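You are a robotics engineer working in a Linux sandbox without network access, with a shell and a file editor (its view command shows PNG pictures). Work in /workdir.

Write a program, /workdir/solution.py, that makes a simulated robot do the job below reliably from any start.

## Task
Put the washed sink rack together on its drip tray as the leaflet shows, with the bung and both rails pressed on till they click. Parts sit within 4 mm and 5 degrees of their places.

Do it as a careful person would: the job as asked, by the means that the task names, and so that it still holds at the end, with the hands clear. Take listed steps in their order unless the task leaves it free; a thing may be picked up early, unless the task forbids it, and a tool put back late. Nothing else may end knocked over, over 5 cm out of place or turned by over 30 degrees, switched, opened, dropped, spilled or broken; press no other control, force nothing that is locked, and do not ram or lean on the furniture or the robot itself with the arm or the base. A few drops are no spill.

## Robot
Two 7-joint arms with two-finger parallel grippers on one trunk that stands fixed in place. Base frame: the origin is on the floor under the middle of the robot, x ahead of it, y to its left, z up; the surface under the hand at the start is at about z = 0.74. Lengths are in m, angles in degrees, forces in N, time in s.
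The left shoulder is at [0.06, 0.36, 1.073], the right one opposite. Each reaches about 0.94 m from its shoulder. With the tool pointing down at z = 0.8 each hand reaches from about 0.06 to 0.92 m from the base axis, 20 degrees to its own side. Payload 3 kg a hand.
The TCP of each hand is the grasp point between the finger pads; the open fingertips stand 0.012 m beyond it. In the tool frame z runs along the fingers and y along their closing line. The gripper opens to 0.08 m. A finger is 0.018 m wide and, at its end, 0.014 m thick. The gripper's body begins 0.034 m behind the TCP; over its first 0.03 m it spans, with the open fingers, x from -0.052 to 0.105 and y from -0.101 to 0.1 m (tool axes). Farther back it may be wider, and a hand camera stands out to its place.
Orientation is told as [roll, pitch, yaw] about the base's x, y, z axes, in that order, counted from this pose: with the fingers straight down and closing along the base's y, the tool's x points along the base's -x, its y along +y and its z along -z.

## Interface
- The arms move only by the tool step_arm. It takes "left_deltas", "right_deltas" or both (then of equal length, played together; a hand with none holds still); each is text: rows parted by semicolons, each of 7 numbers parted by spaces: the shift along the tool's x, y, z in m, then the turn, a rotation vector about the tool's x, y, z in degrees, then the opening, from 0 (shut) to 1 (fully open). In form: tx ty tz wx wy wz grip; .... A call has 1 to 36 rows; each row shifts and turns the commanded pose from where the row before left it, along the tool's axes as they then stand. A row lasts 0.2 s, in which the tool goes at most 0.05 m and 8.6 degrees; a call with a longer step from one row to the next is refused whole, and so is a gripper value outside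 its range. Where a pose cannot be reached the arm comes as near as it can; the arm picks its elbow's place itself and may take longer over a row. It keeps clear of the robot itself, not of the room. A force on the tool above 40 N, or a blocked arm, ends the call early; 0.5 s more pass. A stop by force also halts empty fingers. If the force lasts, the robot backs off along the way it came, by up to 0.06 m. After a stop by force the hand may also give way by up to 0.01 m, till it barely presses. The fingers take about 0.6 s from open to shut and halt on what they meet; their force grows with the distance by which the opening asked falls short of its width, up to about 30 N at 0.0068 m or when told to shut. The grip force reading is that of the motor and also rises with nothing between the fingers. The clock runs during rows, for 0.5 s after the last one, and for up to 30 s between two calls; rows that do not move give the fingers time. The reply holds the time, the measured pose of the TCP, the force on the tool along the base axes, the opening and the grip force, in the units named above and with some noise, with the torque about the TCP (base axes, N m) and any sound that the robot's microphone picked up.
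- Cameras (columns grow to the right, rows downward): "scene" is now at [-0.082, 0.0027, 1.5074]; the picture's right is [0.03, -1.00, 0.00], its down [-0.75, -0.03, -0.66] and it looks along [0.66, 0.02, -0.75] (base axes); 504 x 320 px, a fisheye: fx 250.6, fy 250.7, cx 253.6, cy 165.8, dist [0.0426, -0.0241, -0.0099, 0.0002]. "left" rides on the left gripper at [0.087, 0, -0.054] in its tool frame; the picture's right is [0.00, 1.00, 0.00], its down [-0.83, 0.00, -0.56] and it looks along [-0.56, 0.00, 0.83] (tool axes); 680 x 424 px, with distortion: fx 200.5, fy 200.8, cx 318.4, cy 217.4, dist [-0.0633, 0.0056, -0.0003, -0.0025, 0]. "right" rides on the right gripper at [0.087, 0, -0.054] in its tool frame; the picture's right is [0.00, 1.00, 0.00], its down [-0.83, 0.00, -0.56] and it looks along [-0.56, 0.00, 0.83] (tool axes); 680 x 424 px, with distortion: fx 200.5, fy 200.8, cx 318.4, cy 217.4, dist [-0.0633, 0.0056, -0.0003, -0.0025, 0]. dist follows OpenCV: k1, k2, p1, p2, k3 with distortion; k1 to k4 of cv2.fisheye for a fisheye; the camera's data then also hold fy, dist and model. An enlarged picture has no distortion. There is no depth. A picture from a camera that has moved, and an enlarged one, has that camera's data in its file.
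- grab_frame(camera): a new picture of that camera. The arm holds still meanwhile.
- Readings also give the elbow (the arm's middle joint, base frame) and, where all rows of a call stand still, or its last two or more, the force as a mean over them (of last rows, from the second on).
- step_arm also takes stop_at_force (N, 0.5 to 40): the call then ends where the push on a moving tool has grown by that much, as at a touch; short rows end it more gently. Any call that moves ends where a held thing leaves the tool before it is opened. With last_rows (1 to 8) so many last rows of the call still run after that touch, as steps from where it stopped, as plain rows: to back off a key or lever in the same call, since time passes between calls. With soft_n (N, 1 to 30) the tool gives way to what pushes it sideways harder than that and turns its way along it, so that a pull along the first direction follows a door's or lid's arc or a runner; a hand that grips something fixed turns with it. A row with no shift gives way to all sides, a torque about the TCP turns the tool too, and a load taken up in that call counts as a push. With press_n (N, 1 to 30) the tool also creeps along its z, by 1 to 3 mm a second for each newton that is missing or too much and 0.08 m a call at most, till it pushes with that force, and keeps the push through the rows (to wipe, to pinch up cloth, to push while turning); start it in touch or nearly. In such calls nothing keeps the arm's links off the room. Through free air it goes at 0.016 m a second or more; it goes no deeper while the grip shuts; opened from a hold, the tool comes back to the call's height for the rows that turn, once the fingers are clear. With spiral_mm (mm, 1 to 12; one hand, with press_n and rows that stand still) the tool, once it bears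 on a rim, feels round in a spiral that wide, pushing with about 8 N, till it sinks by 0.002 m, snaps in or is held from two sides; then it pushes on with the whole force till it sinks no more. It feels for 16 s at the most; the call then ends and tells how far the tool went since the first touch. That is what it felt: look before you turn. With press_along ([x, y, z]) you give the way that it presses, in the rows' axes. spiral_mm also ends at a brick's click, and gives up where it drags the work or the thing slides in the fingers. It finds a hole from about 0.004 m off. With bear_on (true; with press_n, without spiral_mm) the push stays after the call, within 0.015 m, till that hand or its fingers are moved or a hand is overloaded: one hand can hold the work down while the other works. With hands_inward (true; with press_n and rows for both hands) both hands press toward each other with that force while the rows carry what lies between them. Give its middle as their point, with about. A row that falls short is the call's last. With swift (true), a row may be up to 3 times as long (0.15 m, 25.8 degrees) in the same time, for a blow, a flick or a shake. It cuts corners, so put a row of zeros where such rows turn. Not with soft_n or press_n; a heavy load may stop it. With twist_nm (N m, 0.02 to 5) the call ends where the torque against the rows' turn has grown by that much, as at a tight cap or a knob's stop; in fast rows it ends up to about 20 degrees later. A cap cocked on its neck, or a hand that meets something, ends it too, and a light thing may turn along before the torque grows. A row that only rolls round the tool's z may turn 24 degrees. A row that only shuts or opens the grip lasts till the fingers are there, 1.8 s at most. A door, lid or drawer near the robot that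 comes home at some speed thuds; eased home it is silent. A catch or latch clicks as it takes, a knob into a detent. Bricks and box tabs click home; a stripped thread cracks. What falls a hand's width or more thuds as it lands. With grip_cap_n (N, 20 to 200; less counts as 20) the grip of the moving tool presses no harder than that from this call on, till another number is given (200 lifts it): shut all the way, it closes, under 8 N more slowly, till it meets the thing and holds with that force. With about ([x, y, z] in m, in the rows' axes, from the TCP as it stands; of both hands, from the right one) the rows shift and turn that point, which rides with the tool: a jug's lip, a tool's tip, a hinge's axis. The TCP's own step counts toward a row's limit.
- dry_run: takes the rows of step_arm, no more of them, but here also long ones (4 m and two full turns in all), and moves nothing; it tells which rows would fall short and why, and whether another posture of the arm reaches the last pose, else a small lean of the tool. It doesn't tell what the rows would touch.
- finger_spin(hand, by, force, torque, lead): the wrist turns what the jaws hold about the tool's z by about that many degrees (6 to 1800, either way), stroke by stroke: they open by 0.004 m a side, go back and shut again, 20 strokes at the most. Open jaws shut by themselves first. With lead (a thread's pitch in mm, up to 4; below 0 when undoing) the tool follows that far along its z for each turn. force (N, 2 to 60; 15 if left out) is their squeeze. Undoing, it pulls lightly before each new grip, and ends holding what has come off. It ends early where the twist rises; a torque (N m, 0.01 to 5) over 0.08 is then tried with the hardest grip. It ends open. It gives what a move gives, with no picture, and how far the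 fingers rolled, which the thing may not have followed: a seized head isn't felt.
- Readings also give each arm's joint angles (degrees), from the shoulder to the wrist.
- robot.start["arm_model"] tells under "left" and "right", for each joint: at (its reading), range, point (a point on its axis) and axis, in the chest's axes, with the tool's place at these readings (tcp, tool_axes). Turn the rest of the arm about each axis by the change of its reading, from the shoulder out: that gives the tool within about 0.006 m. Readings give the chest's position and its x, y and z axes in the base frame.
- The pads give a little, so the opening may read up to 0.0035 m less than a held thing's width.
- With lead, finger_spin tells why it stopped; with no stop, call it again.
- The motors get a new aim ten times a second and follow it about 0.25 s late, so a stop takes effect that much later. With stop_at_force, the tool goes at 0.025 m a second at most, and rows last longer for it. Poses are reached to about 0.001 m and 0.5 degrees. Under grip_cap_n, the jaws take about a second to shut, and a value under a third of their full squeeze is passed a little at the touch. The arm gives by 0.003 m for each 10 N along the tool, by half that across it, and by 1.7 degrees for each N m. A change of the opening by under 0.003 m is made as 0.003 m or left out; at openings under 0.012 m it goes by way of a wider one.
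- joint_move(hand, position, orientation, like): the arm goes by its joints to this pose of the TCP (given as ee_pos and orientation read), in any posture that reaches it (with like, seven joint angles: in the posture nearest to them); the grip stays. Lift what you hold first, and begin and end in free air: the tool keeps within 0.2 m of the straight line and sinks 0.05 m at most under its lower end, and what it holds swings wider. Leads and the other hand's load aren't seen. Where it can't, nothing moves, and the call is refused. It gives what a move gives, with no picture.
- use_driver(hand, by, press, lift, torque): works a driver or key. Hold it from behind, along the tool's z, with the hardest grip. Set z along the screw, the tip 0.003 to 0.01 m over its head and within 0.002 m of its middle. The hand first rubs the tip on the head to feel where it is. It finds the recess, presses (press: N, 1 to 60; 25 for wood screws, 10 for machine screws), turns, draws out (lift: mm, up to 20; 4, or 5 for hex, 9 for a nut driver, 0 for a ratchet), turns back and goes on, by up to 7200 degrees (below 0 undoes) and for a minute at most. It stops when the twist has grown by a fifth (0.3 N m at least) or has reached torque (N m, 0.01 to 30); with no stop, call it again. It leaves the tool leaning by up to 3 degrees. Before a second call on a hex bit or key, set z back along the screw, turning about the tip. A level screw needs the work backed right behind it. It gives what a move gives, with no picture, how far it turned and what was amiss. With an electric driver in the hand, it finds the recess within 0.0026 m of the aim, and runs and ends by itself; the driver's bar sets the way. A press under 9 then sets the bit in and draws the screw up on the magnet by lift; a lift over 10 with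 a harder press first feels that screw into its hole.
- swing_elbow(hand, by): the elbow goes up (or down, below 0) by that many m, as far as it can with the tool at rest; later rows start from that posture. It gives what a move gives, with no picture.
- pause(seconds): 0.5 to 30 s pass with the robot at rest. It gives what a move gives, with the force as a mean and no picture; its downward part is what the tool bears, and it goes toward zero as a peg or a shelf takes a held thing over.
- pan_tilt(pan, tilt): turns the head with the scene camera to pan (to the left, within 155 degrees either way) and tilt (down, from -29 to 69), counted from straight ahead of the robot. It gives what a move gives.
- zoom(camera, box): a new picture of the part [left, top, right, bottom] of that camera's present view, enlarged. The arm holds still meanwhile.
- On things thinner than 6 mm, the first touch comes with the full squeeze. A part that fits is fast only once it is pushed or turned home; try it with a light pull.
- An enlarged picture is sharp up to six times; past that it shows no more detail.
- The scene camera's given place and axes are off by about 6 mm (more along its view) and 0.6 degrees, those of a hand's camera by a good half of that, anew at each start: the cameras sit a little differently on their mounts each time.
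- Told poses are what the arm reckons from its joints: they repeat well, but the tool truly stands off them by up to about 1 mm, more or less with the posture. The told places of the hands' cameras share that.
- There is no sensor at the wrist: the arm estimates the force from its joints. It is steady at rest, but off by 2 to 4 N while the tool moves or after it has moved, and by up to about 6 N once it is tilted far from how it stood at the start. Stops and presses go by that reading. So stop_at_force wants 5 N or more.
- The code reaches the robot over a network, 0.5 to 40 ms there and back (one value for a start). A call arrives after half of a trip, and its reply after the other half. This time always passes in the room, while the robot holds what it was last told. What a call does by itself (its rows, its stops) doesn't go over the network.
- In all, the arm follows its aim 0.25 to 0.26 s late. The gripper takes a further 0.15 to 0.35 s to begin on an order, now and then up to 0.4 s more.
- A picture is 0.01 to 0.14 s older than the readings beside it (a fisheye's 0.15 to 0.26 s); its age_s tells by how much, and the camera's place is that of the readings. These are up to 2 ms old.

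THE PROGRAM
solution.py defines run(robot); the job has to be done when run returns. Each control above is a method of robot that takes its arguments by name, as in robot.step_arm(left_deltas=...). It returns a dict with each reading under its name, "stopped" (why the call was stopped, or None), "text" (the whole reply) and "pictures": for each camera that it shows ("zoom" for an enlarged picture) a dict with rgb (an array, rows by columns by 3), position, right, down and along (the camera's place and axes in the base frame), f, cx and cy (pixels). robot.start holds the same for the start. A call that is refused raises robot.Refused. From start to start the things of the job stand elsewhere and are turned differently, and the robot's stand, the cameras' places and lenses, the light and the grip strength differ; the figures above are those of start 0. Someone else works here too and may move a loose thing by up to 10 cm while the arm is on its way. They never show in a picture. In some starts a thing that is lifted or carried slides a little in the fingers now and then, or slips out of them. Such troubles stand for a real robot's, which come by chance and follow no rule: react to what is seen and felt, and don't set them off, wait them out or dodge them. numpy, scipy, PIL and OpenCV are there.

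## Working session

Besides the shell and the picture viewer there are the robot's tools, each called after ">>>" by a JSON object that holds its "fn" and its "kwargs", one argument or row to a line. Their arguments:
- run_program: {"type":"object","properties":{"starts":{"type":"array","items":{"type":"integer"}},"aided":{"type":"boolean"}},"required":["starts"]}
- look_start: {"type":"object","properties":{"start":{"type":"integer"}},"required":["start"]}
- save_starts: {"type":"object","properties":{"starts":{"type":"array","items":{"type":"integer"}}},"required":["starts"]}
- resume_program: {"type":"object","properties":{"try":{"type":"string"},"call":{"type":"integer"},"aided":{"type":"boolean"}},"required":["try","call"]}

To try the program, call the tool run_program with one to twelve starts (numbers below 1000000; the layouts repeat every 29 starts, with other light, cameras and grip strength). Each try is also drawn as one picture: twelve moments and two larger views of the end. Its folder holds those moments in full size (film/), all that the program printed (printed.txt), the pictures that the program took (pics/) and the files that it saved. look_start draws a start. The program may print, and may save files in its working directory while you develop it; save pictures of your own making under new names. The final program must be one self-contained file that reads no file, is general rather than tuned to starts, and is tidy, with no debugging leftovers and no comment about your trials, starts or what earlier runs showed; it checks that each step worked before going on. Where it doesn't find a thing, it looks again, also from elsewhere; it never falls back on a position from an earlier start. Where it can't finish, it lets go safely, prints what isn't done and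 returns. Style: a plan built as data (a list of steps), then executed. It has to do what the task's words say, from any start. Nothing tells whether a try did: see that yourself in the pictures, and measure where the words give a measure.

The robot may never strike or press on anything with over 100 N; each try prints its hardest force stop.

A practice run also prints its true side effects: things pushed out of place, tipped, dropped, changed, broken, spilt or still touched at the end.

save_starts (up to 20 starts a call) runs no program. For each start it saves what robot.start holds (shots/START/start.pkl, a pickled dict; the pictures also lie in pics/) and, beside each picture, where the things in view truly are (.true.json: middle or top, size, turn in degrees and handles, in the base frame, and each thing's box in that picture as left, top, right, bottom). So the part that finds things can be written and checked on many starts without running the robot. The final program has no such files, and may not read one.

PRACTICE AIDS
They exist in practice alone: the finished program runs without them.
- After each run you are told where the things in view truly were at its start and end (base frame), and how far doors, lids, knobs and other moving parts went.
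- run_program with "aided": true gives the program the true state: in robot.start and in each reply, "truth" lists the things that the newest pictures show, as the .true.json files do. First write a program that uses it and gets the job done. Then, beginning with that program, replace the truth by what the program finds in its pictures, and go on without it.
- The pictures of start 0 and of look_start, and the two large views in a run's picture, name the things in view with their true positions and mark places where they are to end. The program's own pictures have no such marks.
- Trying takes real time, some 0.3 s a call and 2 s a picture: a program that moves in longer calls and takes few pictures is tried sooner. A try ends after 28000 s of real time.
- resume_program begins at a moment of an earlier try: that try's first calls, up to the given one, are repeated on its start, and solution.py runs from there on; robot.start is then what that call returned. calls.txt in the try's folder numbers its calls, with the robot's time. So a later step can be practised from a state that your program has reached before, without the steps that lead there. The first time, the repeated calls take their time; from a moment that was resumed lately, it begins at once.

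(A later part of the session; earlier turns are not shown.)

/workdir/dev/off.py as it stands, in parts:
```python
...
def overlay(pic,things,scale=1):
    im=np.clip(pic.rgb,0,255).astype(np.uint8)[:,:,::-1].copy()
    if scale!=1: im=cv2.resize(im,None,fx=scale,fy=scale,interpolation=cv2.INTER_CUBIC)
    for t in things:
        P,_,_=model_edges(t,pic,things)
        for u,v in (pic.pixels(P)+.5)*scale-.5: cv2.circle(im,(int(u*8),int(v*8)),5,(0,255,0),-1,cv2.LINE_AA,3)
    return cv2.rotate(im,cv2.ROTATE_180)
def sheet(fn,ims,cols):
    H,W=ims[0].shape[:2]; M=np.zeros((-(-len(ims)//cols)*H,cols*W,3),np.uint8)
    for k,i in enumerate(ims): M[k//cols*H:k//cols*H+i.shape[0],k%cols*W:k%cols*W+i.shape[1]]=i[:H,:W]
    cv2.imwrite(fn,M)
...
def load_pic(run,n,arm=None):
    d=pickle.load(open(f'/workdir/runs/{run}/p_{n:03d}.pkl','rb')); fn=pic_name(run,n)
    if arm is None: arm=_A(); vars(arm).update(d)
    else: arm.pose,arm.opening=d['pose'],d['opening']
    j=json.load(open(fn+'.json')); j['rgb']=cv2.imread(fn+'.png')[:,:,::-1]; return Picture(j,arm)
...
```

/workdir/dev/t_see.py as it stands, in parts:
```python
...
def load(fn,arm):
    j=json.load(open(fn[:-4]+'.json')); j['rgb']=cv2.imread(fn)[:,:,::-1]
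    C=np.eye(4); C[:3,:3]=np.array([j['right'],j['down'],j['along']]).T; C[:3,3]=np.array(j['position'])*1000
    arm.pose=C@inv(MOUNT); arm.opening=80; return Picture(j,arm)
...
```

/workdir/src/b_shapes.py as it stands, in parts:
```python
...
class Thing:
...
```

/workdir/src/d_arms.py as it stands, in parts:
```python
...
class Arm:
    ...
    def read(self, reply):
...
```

>>> {"fn": "run_program", "kwargs": {
  "starts": [25,20035,300045,245,217,292]
}}

```text
start 25: the program ran to its end; ended at 822 s after 419 calls; force stops 0; side effects: none; picture: runs/058_start25/film.png
truly, at the start (base frame, m): rack end middle [0.819, -0.118, 0.77], turned -94.0 degrees; rack end middle [0.777, -0.185, 0.77], turned 93.0 degrees; rack rod middle [0.667, 0.44, 0.759], turned 177.0 degrees; rack rod middle [0.699, 0.438, 0.759], turned 177.0 degrees; rack rod middle [0.73, 0.436, 0.759], turned 177.0 degrees; rack rod middle [0.762, 0.434, 0.759], turned 177.0 degrees; rack rod middle [0.794, 0.433, 0.759], turned 177.0 degrees; rack rod middle [0.826, 0.431, 0.759], turned 177.0 degrees; rack rod middle [0.858, 0.429, 0.759], turned 177.0 degrees; plate hoop middle [0.9, -0.281, 0.778], turned -114.0 degrees; plate hoop middle [0.884, -0.317, 0.778], turned -114.0 degrees; chopstick holder middle [0.66, -0.252, 0.785], turned -91.0 degrees; cross divider middle [0.745, -0.352, 0.792], turned -116.0 degrees; drain bung middle [0.592, -0.177, 0.752], turned -80.0 degrees; clamp rail middle [0.575, 0.232, 0.747], turned 17.0 degrees; clamp rail middle [0.596, -0.035, 0.747], turned 17.0 degrees
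truly, at the end (base frame, m): rack end middle [0.776, 0.019, 0.774], turned -90.0 degrees; rack end middle [0.776, 0.249, 0.774], turned 90.0 degrees; rack rod middle [0.854, 0.134, 0.788], turned 0.0 degrees; rack rod middle [0.828, 0.134, 0.788], turned 0.0 degrees; rack rod middle [0.802, 0.133, 0.788], turned 0.0 degrees; rack rod middle [0.776, 0.133, 0.788], turned 0.0 degrees; rack rod middle [0.75, 0.133, 0.788], turned 0.0 degrees; rack rod middle [0.724, 0.134, 0.788], turned 0.0 degrees; rack rod middle [0.698, 0.134, 0.788], turned 0.0 degrees; plate hoop middle [0.776, 0.018, 0.828], turned -90.0 degrees; plate hoop middle [0.776, 0.249, 0.828], turned 90.0 degrees; chopstick holder middle [0.821, -0.039, 0.789], turned -90.0 degrees; cross divider middle [0.821, -0.039, 0.8], turned -90.0 degrees; drain bung middle [0.716, -0.038, 0.76], turned 31.0 degrees; clamp rail middle [0.776, 0.019, 0.801], turned 90.0 degrees; clamp rail middle [0.776, 0.249, 0.801], turned 90.0 degrees
419 real 878 placed 16

start 20035: the program ran to its end; ended at 1058 s after 513 calls; force stops 0; side effects: none; picture: runs/058_start20035/film.png
truly, at the start (base frame, m): rack end middle [0.819, -0.118, 0.77], turned -94.0 degrees; rack end middle [0.777, -0.185, 0.77], turned 93.0 degrees; rack rod middle [0.667, 0.44, 0.759], turned 177.0 degrees; rack rod middle [0.699, 0.438, 0.759], turned 177.0 degrees; rack rod middle [0.73, 0.436, 0.759], turned 177.0 degrees; rack rod middle [0.762, 0.434, 0.759], turned 177.0 degrees; rack rod middle [0.794, 0.433, 0.759], turned 177.0 degrees; rack rod middle [0.826, 0.431, 0.759], turned 177.0 degrees; rack rod middle [0.858, 0.429, 0.759], turned 177.0 degrees; plate hoop middle [0.9, -0.281, 0.778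], turned -114.0 degrees; plate hoop middle [0.884, -0.317, 0.778], turned -114.0 degrees; chopstick holder middle [0.66, -0.252, 0.785], turned -91.0 degrees; cross divider middle [0.745, -0.352, 0.792], turned -116.0 degrees; drain bung middle [0.592, -0.177, 0.752], turned -80.0 degrees; clamp rail middle [0.575, 0.232, 0.747], turned 17.0 degrees; clamp rail middle [0.596, -0.035, 0.747], turned 17.0 degrees
truly, at the end (base frame, m): rack end middle [0.777, 0.019, 0.774], turned -90.0 degrees; rack end middle [0.777, 0.249, 0.774], turned 90.0 degrees; rack rod middle [0.855, 0.133, 0.788], turned 0.0 degrees; rack rod middle [0.829, 0.134, 0.788], turned 0.0 degrees; rack rod middle [0.803, 0.134, 0.788], turned 0.0 degrees; rack rod middle [0.777, 0.134, 0.788], turned 0.0 degrees; rack rod middle [0.751, 0.134, 0.788], turned 0.0 degrees; rack rod middle [0.725, 0.133, 0.788], turned 0.0 degrees; rack rod middle [0.699, 0.133, 0.788], turned 0.0 degrees; plate hoop middle [0.777, 0.019, 0.828], turned -90.0 degrees; plate hoop middle [0.777, 0.249, 0.828], turned -89.0 degrees; chopstick holder middle [0.823, -0.038, 0.789], turned -90.0 degrees; cross divider middle [0.822, -0.039, 0.8], turned -90.0 degrees; drain bung middle [0.717, -0.038, 0.76], turned 31.0 degrees; clamp rail middle [0.777, 0.019, 0.801], turned 90.0 degrees; clamp rail middle [0.777, 0.249, 0.801], turned 90.0 degrees
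56 right end: the right arm was stopped: stopped in row 5 (right hand): the held thing left the tool; the commanded pose is now the measured one
161 rod 2: the left arm was stopped: stopped in row 9 (left hand): the held thing left the tool; the commanded pose is now the measured one
226 rod 4: the left arm was stopped: stopped in row 5 (left hand): the held thing left the tool; the commanded pose is now the measured one
290 rod 6: the left arm was stopped: stopped in row 8 (left hand): the held thing left the tool; the commanded pose is now the measured one
513 real 1096 placed 16

start 300045: the program ran to its end; ended at 935 s after 465 calls; force stops 0; side effects: none; picture: runs/058_start300045/film.png
truly, at the start (base frame, m): rack end middle [0.844, -0.145, 0.77], turned -90.0 degrees; rack end middle [0.758, -0.198, 0.77], turned 93.0 degrees; rack rod middle [0.688, 0.475, 0.759], turned 177.0 degrees; rack rod middle [0.72, 0.473, 0.759], turned 177.0 degrees; rack rod middle [0.752, 0.471, 0.759], turned 177.0 degrees; rack rod middle [0.784, 0.469, 0.759], turned 177.0 degrees; rack rod middle [0.816, 0.467, 0.759], turned 177.0 degrees; rack rod middle [0.848, 0.466, 0.759], turned 177.0 degrees; rack rod middle [0.88, 0.464, 0.759], turned 177.0 degrees; plate hoop middle [0.839, -0.293, 0.778], turned -81.0 degrees; plate hoop middle [0.845, -0.333, 0.778], turned -81.0 degrees; chopstick holder middle [0.668, -0.262, 0.785], turned -87.0 degrees; cross divider middle [0.71, -0.333, 0.792], turned -86.0 degrees; drain bung middle [0.55, -0.147, 0.752], turned -97.0 degrees; clamp rail middle [0.582, 0.253, 0.747], turned -16.0 degrees; clamp rail middle [0.595, -0.005, 0.747], turned -5.0 degrees
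truly, at the end (base frame, m): rack end middle [0.776, 0.249, 0.774], turned 90.0 degrees; rack end middle [0.777, 0.019, 0.774], turned -90.0 degrees; rack rod middle [0.854, 0.134, 0.788], turned 0.0 degrees; rack rod middle [0.829, 0.135, 0.788], turned 0.0 degrees; rack rod middle [0.803, 0.134, 0.788], turned 0.0 degrees; rack rod middle [0.777, 0.134, 0.788], turned 0.0 degrees; rack rod middle [0.751, 0.134, 0.788], turned 0.0 degrees; rack rod middle [0.725, 0.134, 0.788], turned 0.0 degrees; rack rod middle [0.698, 0.133, 0.788], turned 0.0 degrees; plate hoop middle [0.777, 0.249, 0.828], turned -89.0 degrees; plate hoop middle [0.777, 0.019, 0.828], turned -89.0 degrees; chopstick holder middle [0.822, -0.037, 0.789], turned -90.0 degrees; cross divider middle [0.822, -0.037, 0.8], turned -90.0 degrees; drain bung middle [0.717, -0.038, 0.759], turned -78.0 degrees; clamp rail middle [0.777, 0.019, 0.801], turned -90.0 degrees; clamp rail middle [0.776, 0.249, 0.801], turned 90.0 degrees
218 rod 6: the left arm was stopped: stopped in row 6 (left hand): the held thing left the tool; the commanded pose is now the measured one
427 divider: the right arm was stopped: stopped in row 8 (right hand): the held thing left the tool; the commanded pose is now the measured one
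465 real 946 placed 16

start 245: the program ran to its end; ended at 2472 s after 980 calls; force stops 0; side effects: sr rail0 is still touched; picture: runs/058_start245/film.png
truly, at the start (base frame, m): rack end middle [0.741, -0.121, 0.77], turned -87.0 degrees; rack end middle [0.787, -0.18, 0.77], turned 97.0 degrees; rack rod middle [0.716, 0.456, 0.759], turned 173.0 degrees; rack rod middle [0.748, 0.452, 0.759], turned 173.0 degrees; rack rod middle [0.779, 0.448, 0.759], turned 173.0 degrees; rack rod middle [0.811, 0.444, 0.759], turned 173.0 degrees; rack rod middle [0.843, 0.439, 0.759], turned 173.0 degrees; rack rod middle [0.874, 0.435, 0.759], turned 173.0 degrees; rack rod middle [0.906, 0.431, 0.759], turned 173.0 degrees; plate hoop middle [0.83, -0.281, 0.778], turned -70.0 degrees; plate hoop middle [0.844, -0.319, 0.778], turned -70.0 degrees; chopstick holder middle [0.718, -0.252, 0.785], turned -98.0 degrees; cross divider middle [0.597, -0.261, 0.792], turned -78.0 degrees; drain bung middle [0.585, -0.151, 0.752], turned -70.0 degrees; clamp rail middle [0.568, 0.225, 0.747], turned -10.0 degrees; clamp rail middle [0.569, 0.003, 0.747], turned 10.0 degrees
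truly, at the end (base frame, m): rack end middle [0.797, -0.032, 0.774], turned -60.0 degrees; rack end middle [0.683, 0.169, 0.774], turned -60.0 degrees; rack rod middle [0.809, 0.107, 0.794], turned -154.0 degrees; rack rod middle [0.787, 0.094, 0.794], turned -149.0 degrees; rack rod middle [0.766, 0.082, 0.794], turned -150.0 degrees; rack rod middle [0.744, 0.07, 0.794], turned 22.0 degrees; rack rod middle [0.721, 0.057, 0.794], turned -153.0 degrees; rack rod middle [0.697, 0.043, 0.794], turned -152.0 degrees; rack rod middle [0.674, 0.03, 0.794], turned -158.0 degrees; plate hoop middle [0.83, -0.281, 0.778], turned -70.0 degrees; plate hoop middle [0.844, -0.319, 0.778], turned -70.0 degrees; chopstick holder middle [0.715, -0.267, 0.785], turned -117.0 degrees; cross divider middle [0.597, -0.261, 0.792], turned -78.0 degrees; drain bung middle [0.773, -0.111, 0.76], turned -1.0 degrees; clamp rail middle [0.68, 0.171, 0.823], turned -60.0 degrees; clamp rail middle [0.569, 0.003, 0.747], turned 10.0 degrees
52 right end: the right arm was stopped: stopped in row 15 (right hand): the held thing left the tool; the commanded pose is now the measured one
82 right end: the right arm was stopped: stopped in row 4 (right hand): the held thing left the tool; the commanded pose is now the measured one
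258 rod 2: the rod 2 does not sit in its place
612 left rail: the left rail does not go in
688 left rail: the left rail does not go in
823 left rail: the left rail does not go in
901 left rail: the left rail does not go in
980 left rail: the left rail does not go in
980 Traceback (most recent call last):
  File "solution.py", line 2210, in run
    _dump(job, i); note('==', PLAN[i].name); job.do(PLAN[i])
                                             ~~~~~~^^^^^^^^^
  File "solution.py", line 2130, in do
    raise Trouble(f"the {step.name} failed {TRIES} times")
<run_path>.Trouble: the left rail failed 5 times

980 real 3240 placed 10

start 217: the program ran to its end; ended at 841 s after 430 calls; force stops 0; side effects: none; picture: runs/058_start217/film.png
truly, at the start (base frame, m): rack end middle [0.796, -0.123, 0.77], turned -91.0 degrees; rack end middle [0.801, -0.199, 0.77], turned 92.0 degrees; rack rod middle [0.683, 0.43, 0.759], turned 180.0 degrees; rack rod middle [0.715, 0.43, 0.759], turned 180.0 degrees; rack rod middle [0.747, 0.43, 0.759], turned 180.0 degrees; rack rod middle [0.779, 0.43, 0.759], turned 180.0 degrees; rack rod middle [0.811, 0.43, 0.759], turned 180.0 degrees; rack rod middle [0.843, 0.43, 0.759], turned 180.0 degrees; rack rod middle [0.875, 0.429, 0.759], turned 180.0 degrees; plate hoop middle [0.93, -0.283, 0.778], turned -118.0 degrees; plate hoop middle [0.911, -0.319, 0.778], turned -118.0 degrees; chopstick holder middle [0.79, -0.302, 0.785], turned -114.0 degrees; cross divider middle [0.653, -0.316, 0.792], turned -77.0 degrees; drain bung middle [0.604, -0.116, 0.752], turned -88.0 degrees; clamp rail middle [0.581, 0.256, 0.747], turned 7.0 degrees; clamp rail middle [0.588, 0.015, 0.747], turned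 -8.0 degrees
truly, at the end (base frame, m): rack end middle [0.775, 0.018, 0.774], turned -90.0 degrees; rack end middle [0.773, 0.248, 0.774], turned 90.0 degrees; rack rod middle [0.852, 0.133, 0.788], turned 0.0 degrees; rack rod middle [0.826, 0.134, 0.788], turned 0.0 degrees; rack rod middle [0.8, 0.133, 0.788], turned 1.0 degrees; rack rod middle [0.774, 0.133, 0.788], turned 1.0 degrees; rack rod middle [0.748, 0.133, 0.788], turned 0.0 degrees; rack rod middle [0.722, 0.132, 0.788], turned 1.0 degrees; rack rod middle [0.696, 0.132, 0.788], turned 0.0 degrees; plate hoop middle [0.775, 0.018, 0.828], turned -90.0 degrees; plate hoop middle [0.774, 0.248, 0.828], turned 90.0 degrees; chopstick holder middle [0.821, -0.039, 0.789], turned -90.0 degrees; cross divider middle [0.822, -0.039, 0.8], turned -90.0 degrees; drain bung middle [0.715, -0.039, 0.76], turned -117.0 degrees; clamp rail middle [0.773, 0.248, 0.801], turned 90.0 degrees; clamp rail middle [0.775, 0.018, 0.801], turned -90.0 degrees
430 real 929 placed 16

start 292: the program ran to its end; ended at 812 s after 407 calls; force stops 0; side effects: none; picture: runs/058_start292/film.png
truly, at the start (base frame, m): rack end middle [0.776, -0.121, 0.77], turned -98.0 degrees; rack end middle [0.858, -0.207, 0.77], turned 86.0 degrees; rack rod middle [0.693, 0.475, 0.759], turned 169.0 degrees; rack rod middle [0.725, 0.469, 0.759], turned 169.0 degrees; rack rod middle [0.756, 0.463, 0.759], turned 169.0 degrees; rack rod middle [0.788, 0.457, 0.759], turned 169.0 degrees; rack rod middle [0.819, 0.451, 0.759], turned 169.0 degrees; rack rod middle [0.851, 0.445, 0.759], turned 169.0 degrees; rack rod middle [0.882, 0.439, 0.759], turned 169.0 degrees; plate hoop middle [0.841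, -0.287, 0.778], turned -71.0 degrees; plate hoop middle [0.854, -0.325, 0.778], turned -71.0 degrees; chopstick holder middle [0.699, -0.202, 0.785], turned -96.0 degrees; cross divider middle [0.575, -0.262, 0.792], turned -68.0 degrees; drain bung middle [0.562, -0.188, 0.752], turned -115.0 degrees; clamp rail middle [0.6, 0.2, 0.747], turned -4.0 degrees; clamp rail middle [0.598, -0.044, 0.747], turned 14.0 degrees
truly, at the end (base frame, m): rack end middle [0.778, 0.019, 0.774], turned -90.0 degrees; rack end middle [0.776, 0.248, 0.774], turned 90.0 degrees; rack rod middle [0.855, 0.133, 0.788], turned 1.0 degrees; rack rod middle [0.83, 0.133, 0.788], turned 0.0 degrees; rack rod middle [0.804, 0.133, 0.788], turned 0.0 degrees; rack rod middle [0.777, 0.133, 0.788], turned 0.0 degrees; rack rod middle [0.751, 0.133, 0.788], turned 0.0 degrees; rack rod middle [0.725, 0.132, 0.788], turned 0.0 degrees; rack rod middle [0.699, 0.132, 0.788], turned 0.0 degrees; plate hoop middle [0.776, 0.249, 0.828], turned 91.0 degrees; plate hoop middle [0.778, 0.018, 0.828], turned -89.0 degrees; chopstick holder middle [0.824, -0.039, 0.789], turned -90.0 degrees; cross divider middle [0.825, -0.04, 0.8], turned -90.0 degrees; drain bung middle [0.719, -0.039, 0.76], turned 25.0 degrees; clamp rail middle [0.778, 0.019, 0.801], turned -90.0 degrees; clamp rail middle [0.776, 0.248, 0.801], turned 91.0 degrees
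407 real 873 placed 16
```

```bash
cd /workdir; awk '$1<=175' runs/058_start245/notes.txt | cut -c1-170 | head -150
```

```text
13 search tray [777.1 106.5 738.7] 0 1.29 0.82 1012
13 calibrated right [774.5 100.  740. ] 0.05 [-4.  -2.9 -5.2 -0.  -0.1  0.1] 1.0
22 search tray [773.1  97.1 742. ] 0 1.16 0.71 1012
22 calibrated left [774.3 100.2 740. ] -0.04 [ 1.9 -0.  -0.1  0.2  0.2  0.1] 1.01
22 search leaflet [986.7 145.2 740. ] -2 1.17 0.71 689
22 search holder [ 717.7 -251.6  740. ] 172 0.96 0.46 1081
22 search end [ 740.4 -121.5  740. ] 3 1.22 0.72 2519
22 search end [ 786.8 -180.1  740. ] -173 1.25 0.75 1730
22 search divider [ 596.4 -261.4  740. ] 12 1.15 0.66 791
22 search bung [ 585.  -151.8  740. ] 0 1.15 0.65 399
22 search block [ 836.8 -300.4  740. ] 20 1.09 0.69 632
22 search rail [568.3   3.1 740. ] 100 1.19 0.71 1511
22 search rail [567.4 225.4 740. ] 80 1.12 0.65 1299
22 search rest [810.4 443.8 740. ] 172 0.98 0.52 1703
22 == bung
22 take bung right 0.2 [-0.  -0.  22.5] [50. -0. -0.  0.] [90.  0. -0.  0.]
25   sees tray 0.5 [-0.1 -0.2  0.1] 0.72 438 0.79
25   sees holder 1.0 [-0.2 -0.2 -0.3] 0.67 236 1.0
25   sees end 1.0 [ 0.1  0.2 -0. ] 0.84 304 1.0
25   sees end 1.0 [ 0.  -0.1 -0. ] 0.81 297 1.0
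25   sees divider 1.0 [0.2 0.3 0.1] 0.69 211 1.0
25   sees bung 1.0 [ 0.   0.7 -0. ] 0.57 93 1.0
25   sees block 1.0 [0.4 0.3 0. ] 0.68 255 0.89
25   sees rail 1.0 [ 0.2  0.  -0. ] 0.84 314 1.0
25   sees rail 0.5 [-0.1 -0.1  0.2] 0.81 58 1.0
27   sees holder 0.5 [-2.9 -0.2 -0. ] 0.68 30 1.0
27   sees end 0.25 [ 0.4  0.  -0. ] 0.69 25 1.0
27   sees end 0.25 [-0.4  0.2  0. ] 0.77 42 1.0
27   sees divider 0.5 [-0.  -0.4 -0. ] 0.63 127 0.86
27   sees bung 1.0 [-0.   0.6  0. ] 0.74 99 1.0
27   sees rail 0.5 [ 0.2  0.  -0. ] 0.92 70 1.0
28 before take [ 0.1  0.8  0.1 -0.  -0.  -0. ] 0.9 99
31 gripped 24.6 [ 0.1  0.1  0.8 -0.1  0.2  0.1] [ 1.4 -0.   2.7]
34 in hand [-0.5  0.1 -0.4 -0.  -0.1 -0. ] 0.88 50
34 rack [ 0.7 -0.3  0.7] 0.19 [774.5 100.1] 0.82 207
34 base [ 0. -0.  0.] 0.0 0.82 208
37 down [ 0.8 -0.   6.9] [1.5 1.3 3. ]
38    heard: snap
38 pressed [ 0.8  0.3 -0.4] 1
42 rack [ 0.5 -1.3  0.9] 0.0 [775.   98.8] 0.84 91
42 after [-0.1  0.2  0.1 -0.   0.  -0. ] 0.86 83
42 == right end
42 take end right 2.1 [ 0.8 -0.  36.1] [ 7.2 -1.   7.9  0. ] [180.2   0.   -8.    0. ]
44   sees tray 0.75 [-0.5  0.4  0.1] 0.79 716 0.85
44   sees holder 1.0 [ 0.2  0.1 -0. ] 0.67 199 1.0
44   sees end 1.0 [ 0.   0.3 -0. ] 0.87 369 1.0
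44   sees end 1.0 [-0.2 -0.2 -0. ] 0.84 260 1.0
44   sees block 1.0 [ 0.1 -0.1  0.2] 0.64 453 0.88
46   sees tray 0.25 [-0.5 -0.1  0. ] 0.78 325 0.74
46   sees holder 0.88 [ 0.1  0.4 -0. ] 0.69 177 1.0
46   sees end 0.5 [-0.3 -0.2 -0. ] 0.89 266 0.97
46   sees end 0.75 [ 0.3  0.2 -0. ] 0.89 176 1.0
46   sees block 0.88 [-0.4 -0.6  0. ] 0.75 151 0.92
47 before take [0.2 0.3 0.3 0.  0.  0. ] 0.91 256
50 gripped 23.8 [ 0.1 -0.5  0.3  0.2  0.1  0.1] [-0.2  1.3  3.8]
52 STOPPED stopped in row 15 (right hand): the held thing left the tool; the commanded pose is now the measured one
52 !! right end: the right arm was stopped: stopped in row 15 (right hand): the held thing left the tool; the commanded pose is now the measured one
54 LOST end [ 785.1 -107.3  740. ]
60 rack [-0.3  0.4  0.1] 0.05 [774.7  99.2] 0.79 1983
60   fallen end [ 830.3 -176.2  752.2] [ 0. -1.  0.] [77. 74. 61. 72. 71. 61.] 0.66
66   fallen end [ 820.4 -184.1  752.8] [-0.  1.  0.] [84. 79. 77. 79. 77. 68.] 0.5
66 make room end 25.0 18.46 1.39
66 take end right 1.4 [26.  0. 36.] [ 2.6 -0.  -0.   0. ] [ 2.6 -0.  -0.   0. ]
68   sees tray 0.75 [-0.3  0.1  0. ] 0.81 845 0.96
68   sees holder 1.0 [ 4.7  5.1 -0.1] 0.22 211 0.84
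68   sees end 1.0 [-0.3  0.8  0.7] 0.83 260 1.0
68   sees end 1.0 [-0.2 -0.  -0. ] 0.52 265 1.0
68   sees divider 0.38 [-0.1 -0.2 -0.1] 0.62 91 1.0
68   sees block 1.0 [-0.1 -0.5  0. ] 0.65 365 0.85
68   sees rail 0.25 [-0.1  0.1  0. ] 0.78 42 0.96
68   sees rest 0.25 [ 0.6 -0.2 -0.1] 0.6 13 0.98
68 LOST holder [ 717.7 -251.6  740. ]
72   offer holder [ 717.7 -251.7  740.    -0.    -0.   170.9] 0.15 0.88 484
72   offer holder [ 715.  -266.9  740.    -0.    -0.   153.1] 0.61 1.0 462
72   offer holder [ 715.  -266.9  740.    -0.    -0.   153.4] 0.61 1.0 461
72   offer holder [ 728.3 -262.4  740.    -0.    -0.    63.5] 0.34 0.92 470
72 make room end 25.0 18.18 0.02
72 take end right 0.0 [ 0.  0. 36.] [ 3.2 -0.  -0.   0. ] [ 3.2 -0.  -0.   0. ]
74   sees tray 0.75 [-0.1  0.1  0. ] 0.81 862 0.91
74   sees holder 1.0 [-0.7  0.4 -0.2] 0.73 211 1.0
74   sees end 1.0 [0.1 0.1 0. ] 0.81 260 1.0
74   sees end 1.0 [ 0.2 -0.  -0. ] 0.53 287 1.0
74   sees divider 0.38 [ 0.1 -0.  -0.1] 0.68 90 1.0
74   sees block 1.0 [ 0.2  0.2 -0. ] 0.65 385 0.89
74   sees rail 0.25 [-0.2 -0.2  0.1] 0.77 56 0.98
74   sees rest 0.25 [ 0.7 -0.2 -0.1] 0.66 19 0.97
76   sees tray 0.25 [-0.   0.2  0. ] 0.81 418 0.83
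76   sees holder 0.5 [-1.4  1.1  0.1] 0.83 58 1.0
76   sees end 0.75 [-0.1 -0.1 -0. ] 0.88 191 1.0
76   sees end 0.62 [-0.2 -0.1 -0. ] 0.55 162 1.0
76   sees block 0.5 [-0.  -0.6 -0.2] 0.7 110 0.79
77 before take [-0.1 -0.1  0.4  0.  -0.  -0. ] 0.89 252
80 gripped 23.8 [-0.3  0.8  0.  -0.2  0.2 -0.1] [1.2 0.4 2.3]
82 STOPPED stopped in row 4 (right hand): the held thing left the tool; the commanded pose is now the measured one
82 !! right end: the right arm was stopped: stopped in row 4 (right hand): the held thing left the tool; the commanded pose is now the measured one
84 LOST end [ 740.2 -120.1  740. ]
90 rack [-0.   0.3 -0.2] -0.01 [774.7  99.5] 0.73 2303
90   fallen end [737.  -95.1 762.2] [ 0.  -0.9  0.4] [90. 73. 78. 77. 77. 77.] 0.67
96   fallen end [736.9 -94.9 763.2] [-0.  -0.9  0.4] [ 90. 102.  90.  89.  85.  82.] 0.75
96 take end right 5.4 [ 65.  -14.9  26.6] [-0.1 18.5  0.  -0. ] [ 0.2 90.   0.3 -0. ]
98   sees tray 0.75 [-0.1 -0.1  0. ] 0.79 824 0.84
98   sees holder 1.0 [-0.2  0.4  0.1] 0.71 208 1.0
98   sees end 1.0 [-0.  0.  0.] 0.74 346 1.0
98   sees end 1.0 [ 0. -0. -0.] 0.57 297 1.0
98   sees divider 0.38 [ 0.  -0.5 -0.1] 0.63 98 1.0
98   sees block 1.0 [-0.1 -0.6  0. ] 0.62 407 0.87
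98   sees rail 0.25 [-0.2 -0.   0.1] 0.8 40 0.98
98   sees rest 0.25 [ 0.7 -0.4 -0. ] 0.6 17 0.98
100   sees tray 0.5 [ 0.2  0.3 -0. ] 0.76 676 0.86
100   sees end 0.5 [-0.3 -0.1  0. ] 0.88 143 1.0
100   sees end 0.25 [ 0.2 -0.1  0. ] 0.59 160 1.0
100   sees rest 0.25 [ 0.4 -0.2  0. ] 0.44 39 0.64
101 before take [-0.4 -0.1  0.1 -0.  -0.   0. ] 0.9 147
104 gripped 49.6 [-0.5  0.8  1.1  0.   0.1 -0.1] [ 0.8 -0.7  1. ]
105 meeting [ 705.5    7.1 1024.1    6.2   45.4  -11.8    0. ] [618.3  25.5 997.9  -6.2 -45.4 -11.8   0. ]
107 in hand [ 0.   0.2  0.3 -0.2 -0.1 -0.2] 0.86 69
111 gripped 24.2 [ 0.5 -0.4 -0.2 -0.9  0.3  0.2] [ 0.6  3.  -0.2]
117 in hand [-0.2  0.1 -0.6  0.  -0.1 -0. ] 0.77 164
117 rack [-0.4 -0.1  1. ] -0.07 [774.3  99.4] 0.75 532
117 base [-0.1  0.  -0. ] -0.03 0.78 446
122 down [0.6 0.1 0.4] [-0.8  1.5  4.5]
126 rack [-0. -0.  1.] 0.04 [774.3  99.4] 0.72 339
126 after [-0.   0.3  0.1 -0.  -0.1 -0.1] 0.82 229
126 == left end
126 take end right 18.2 [48.1 14.5 25. ] [ 38.5   8.9 -11.6   0. ] [ 15.2 -86.9 -23.5   0. ]
130   sees tray 0.75 [ 0.3 -0.7 -0.1] 0.71 1039 0.87
130   sees holder 0.62 [ 0.8 -0.3  0.1] 0.75 68 1.0
130   sees end 1.0 [-0.2  0.   0. ] 0.55 240 1.0
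130   sees block 1.0 [-0.1  0.8 -0.1] 0.69 438 0.96
130   sees rail 0.5 [-0.2 -0.2 -0.1] 0.79 87 0.99
132   sees tray 0.25 [-0.2 -1.1 -0. ] 0.73 242 0.36
132   sees end 0.5 [-0.7  0.   0. ] 0.56 173 1.0
132   sees block 0.25 [ 0.1 -0.3 -0.1] 0.84 73 0.83
133 before take [-0.9 -0.1 -0.1 -0.   0.1  0. ] 0.56 178
136 gripped 49.6 [-1.6  1.2  0.2 -0.1 -0.1  0.2] [1.9 0.7 1.4]
137 meeting [594.1  -5.  979.4 211.2  43.    1.6  -0. ] [ 661.4   37.9 1029.3 -191.9  -43.     1.6    0. ]
140 in hand [-0.8  0.   0.2  0.1 -0.4  0.1] 0.59 141
145 gripped 24.2 [-0.5  0.6  0.3  0.8 -0.2  0.3] [-0.1  2.9 -0.4]
151 UNWOUND right [-18.9, -16.0, 4.2, 144.2, 1.5, 51.5, -15.6] [-0.3 -0.4  0.  -0.   0.2 -0.2]
153 in hand [ 0.   0.  -0.5  0.2  0.6 -0. ] 0.93 50
157 down [ 0.3  0.7 -0.2] [1.7 0.6 0.4]
160 take end left 0.1 [-0.  0. 36.] [-179.8    0.     0.    -0. ] [ 0.2  0.   0.  -0. ]
163   sees tray 1.0 [ 0.8 -0.  -0.1] 0.7 1186 0.8
163   sees holder 0.5 [0.7 0.9 0. ] 0.58 51 1.0
163   sees end 1.0 [1.8 0.5 0.2] 0.7 260 1.0
163   sees divider 0.62 [-0.2 -0.3 -0.2] 0.51 191 0.96
163   sees rail 1.0 [ 0.2 -0.4 -0.1] 0.78 278 0.98
163   sees rail 1.0 [ 0.1 -0.8 -0.1] 0.78 251 0.95
163   sees rest 0.25 [-1.1 -0.2  0.2] 0.61 82 0.0
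165   sees tray 0.5 [0.7 0.2 0. ] 0.73 807 0.81
```

View /workdir/runs/058_start245/film.png

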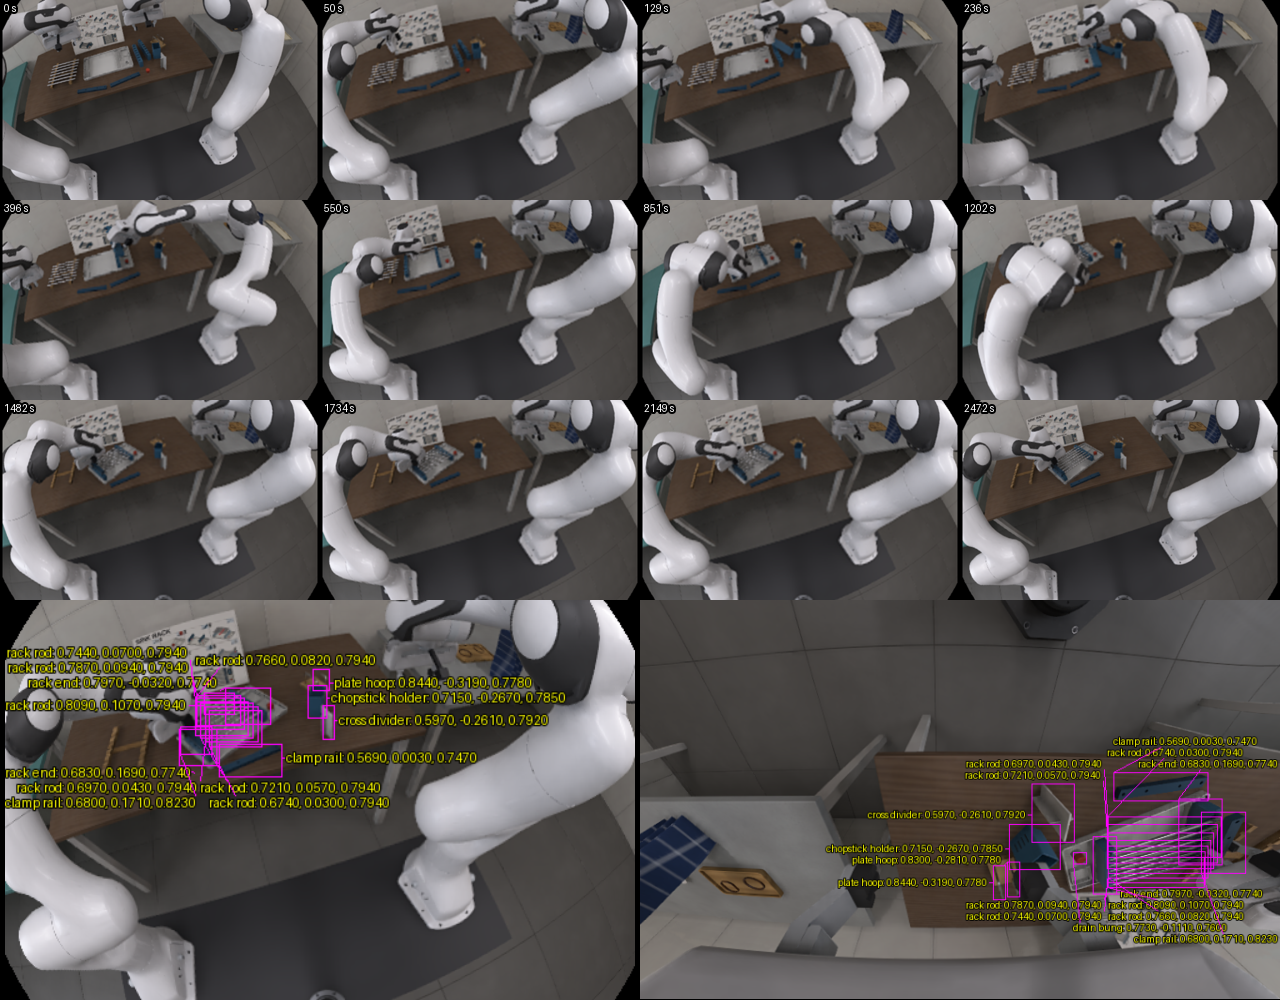

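```bash
cd /workdir && ls runs/058_start245/p_0[5-6]* runs/058_start245/t_0[5-6]* runs/058_start245/t_1[3-7]* | xargs -n1 basename | tr '\n' ' '; grep -n "^def search_fallen" -A24 src/f_scene.py; grep -n "    def sits" -A20 src/g_job.py; grep -n "def sight_part" -A18 src/g_job.py; cat > /tmp/a.py <<'EOF'
exec(open('/workdir/dev/off.py').read())
run='058_start245'
ns=sorted(int(f[-7:-4]) for f in glob.glob(f'/workdir/runs/{run}/p_*.pkl'))
th=[Thing(k,p) for k,p in pickle.load(open(glob.glob(f'/workdir/runs/{run}/state_02_*')[0],'rb'))['things']]
e=[t for t in th if t.kind=='end' and t.tipped]
ims=[overlay(load_pic(run,n),e) for n in ns if 61<=n<=66]
ims+=[cv2.imread(f) for n in (140,153,166) for f in glob.glob(f'/workdir/runs/{run}/o_{n}*.jpg')[:1]]
sheet('/tmp/m.jpg',[cv2.resize(i,None,fx=.8,fy=.8,interpolation=cv2.INTER_AREA) for i in ims],3)
EOF
python3 /tmp/a.py
```

```text
p_056.pkl p_058.pkl p_060.pkl p_062.pkl p_064.pkl p_066.pkl p_068.pkl t_060.pkl t_066.pkl t_068.pkl t_130.pkl t_132.pkl t_133.pkl t_140h.pkl t_153h.pkl t_163.pkl t_165.pkl t_166.pkl t_173.pkl t_173h.pkl 75:def search_fallen(guess, pictures, scatters, known):
76-    """The best match for a part that came to rest at or round the guessed pose, whichever way up, and its score."""
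77-    kind, shape = guess.kind, guess.shape
78-    poses, scores = fallen_poses(guess, pictures, scatters, known)
79-    fits = [fit([Thing(kind, pose)], pictures, np.array([1, 1, 0.5, 0.5, 0.5, 1]), known,
80-                shift(*moved(pose, shape.middle))) for pose in poses]
81-    # Highlights draw more edges on steel than the model has, so its scores run higher and its fits tell little.
82-    if shape.colour == "steel":
83-        scores -= 0.3 if kind == "rod" else 0.15
84-    else:
85-        scores += [(found.support - 0.3) * found.count / max(1, *(other.count for other in fits)) / 2 for found in fits]
86-    pose = fits[scores.argmax()].move @ poses[scores.argmax()]
87-    note("  fallen", kind, moved(pose, shape.middle), pose[2, :3], np.round(100 * scores), fits[scores.argmax()].support)  #dev
88-    if kind == "rod":
89-        pose = pose @ spin(X, np.degrees(np.arctan2(-pose[2, 1], pose[2, 2])))
90-    if kind == "rail" and pose[2, 2] < 0:
91-        pose = pose @ spin(X, 180, shape.middle)
92-    return Thing(kind, pose), scores.max()
93-
94-
95-def parking(arm):
96-    return tool_pose((480, 470 * arm.sign, 1020), 0)
97-
98-
99-def without_rods(group):
487:    def sits(self, arm, part, base, place):
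488-        """Looks whether the part is in its place; if not, notes where it is."""
489-        part.pose = base.pose @ place
490-        picture = arm.look(np.r_[part.corners, part.middle + 40 * np.array([X, -X, Y, -Y])])
491-        self.follow_rack([picture], part.middle)
492-        part.pose = base.pose @ place
493-        found = fit([part], [picture], 0.7 * FREE, self.things, shift(*part.middle))
494-        if found.support < 0.55:
495-            found = best_fit([part], [picture], near_and_far(*1.5 * FREE), self.things, shift(*part.middle))
496-        off = untwist(shift(*-part.middle) @ found.move @ shift(*part.middle))
497-        note("after", off, found.support, found.count)  #dev
498-        show(picture, self.things)  #dev
499-        if found.support < 0.42 or norm(off[:3]) > 3.5 or norm(off[3:]) > 4.5:
500-            part.pose = found.move @ part.pose
501-            return False
502-        return True
503-
504-    # ---- steps
505-
506-    def free_hand(self):
507-        """After a mishap: puts back what is held, or looks for what was lost."""
110:    def sight_part(self, part, support, picture):
111-        """Locates a part that is about to be taken; tells whether it is there."""
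112-        tries, least = near_and_far(1.5, 1.5, 0.5, 0, 0, 1), 0.42
113-        if support and part not in self.dropped:
114-            # Steel has faint outlines, so its wooden support tells better where it is.
115-            found = fit([support], [picture], np.array([1, 1, 0.4, 0, 0, 0.4]), self.things)
116-            note("support", untwist(inv(support.pose) @ found.move @ support.pose), found.support, found.count)  #dev
117-            if found.support > 0.5:
118-                self.move(self.with_riders(support), shift(z=-found.move[2, 3]) @ found.move)
119-                tries, least = [(np.eye(4), np.array([0.4, 0.4, 0.3, 0, 0, 0.2]))], 0.25
120-        found = locate(part, picture, tries, self.things)
121-        note("before take", untwist(inv(part.pose) @ found.move @ part.pose), found.support, found.count)  #dev
122-        show(picture, self.without(part) + [Thing(part.kind, found.move @ part.pose)])  #dev
123-        if found.support > least:
124-            part.pose = shift(z=-found.move[2, 3]) @ found.move @ part.pose
125-        return found.support > least
126-
127-    def take(self, choice):
128-        """Lifts the chosen part; gives False if the choice has to be made anew."""
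```

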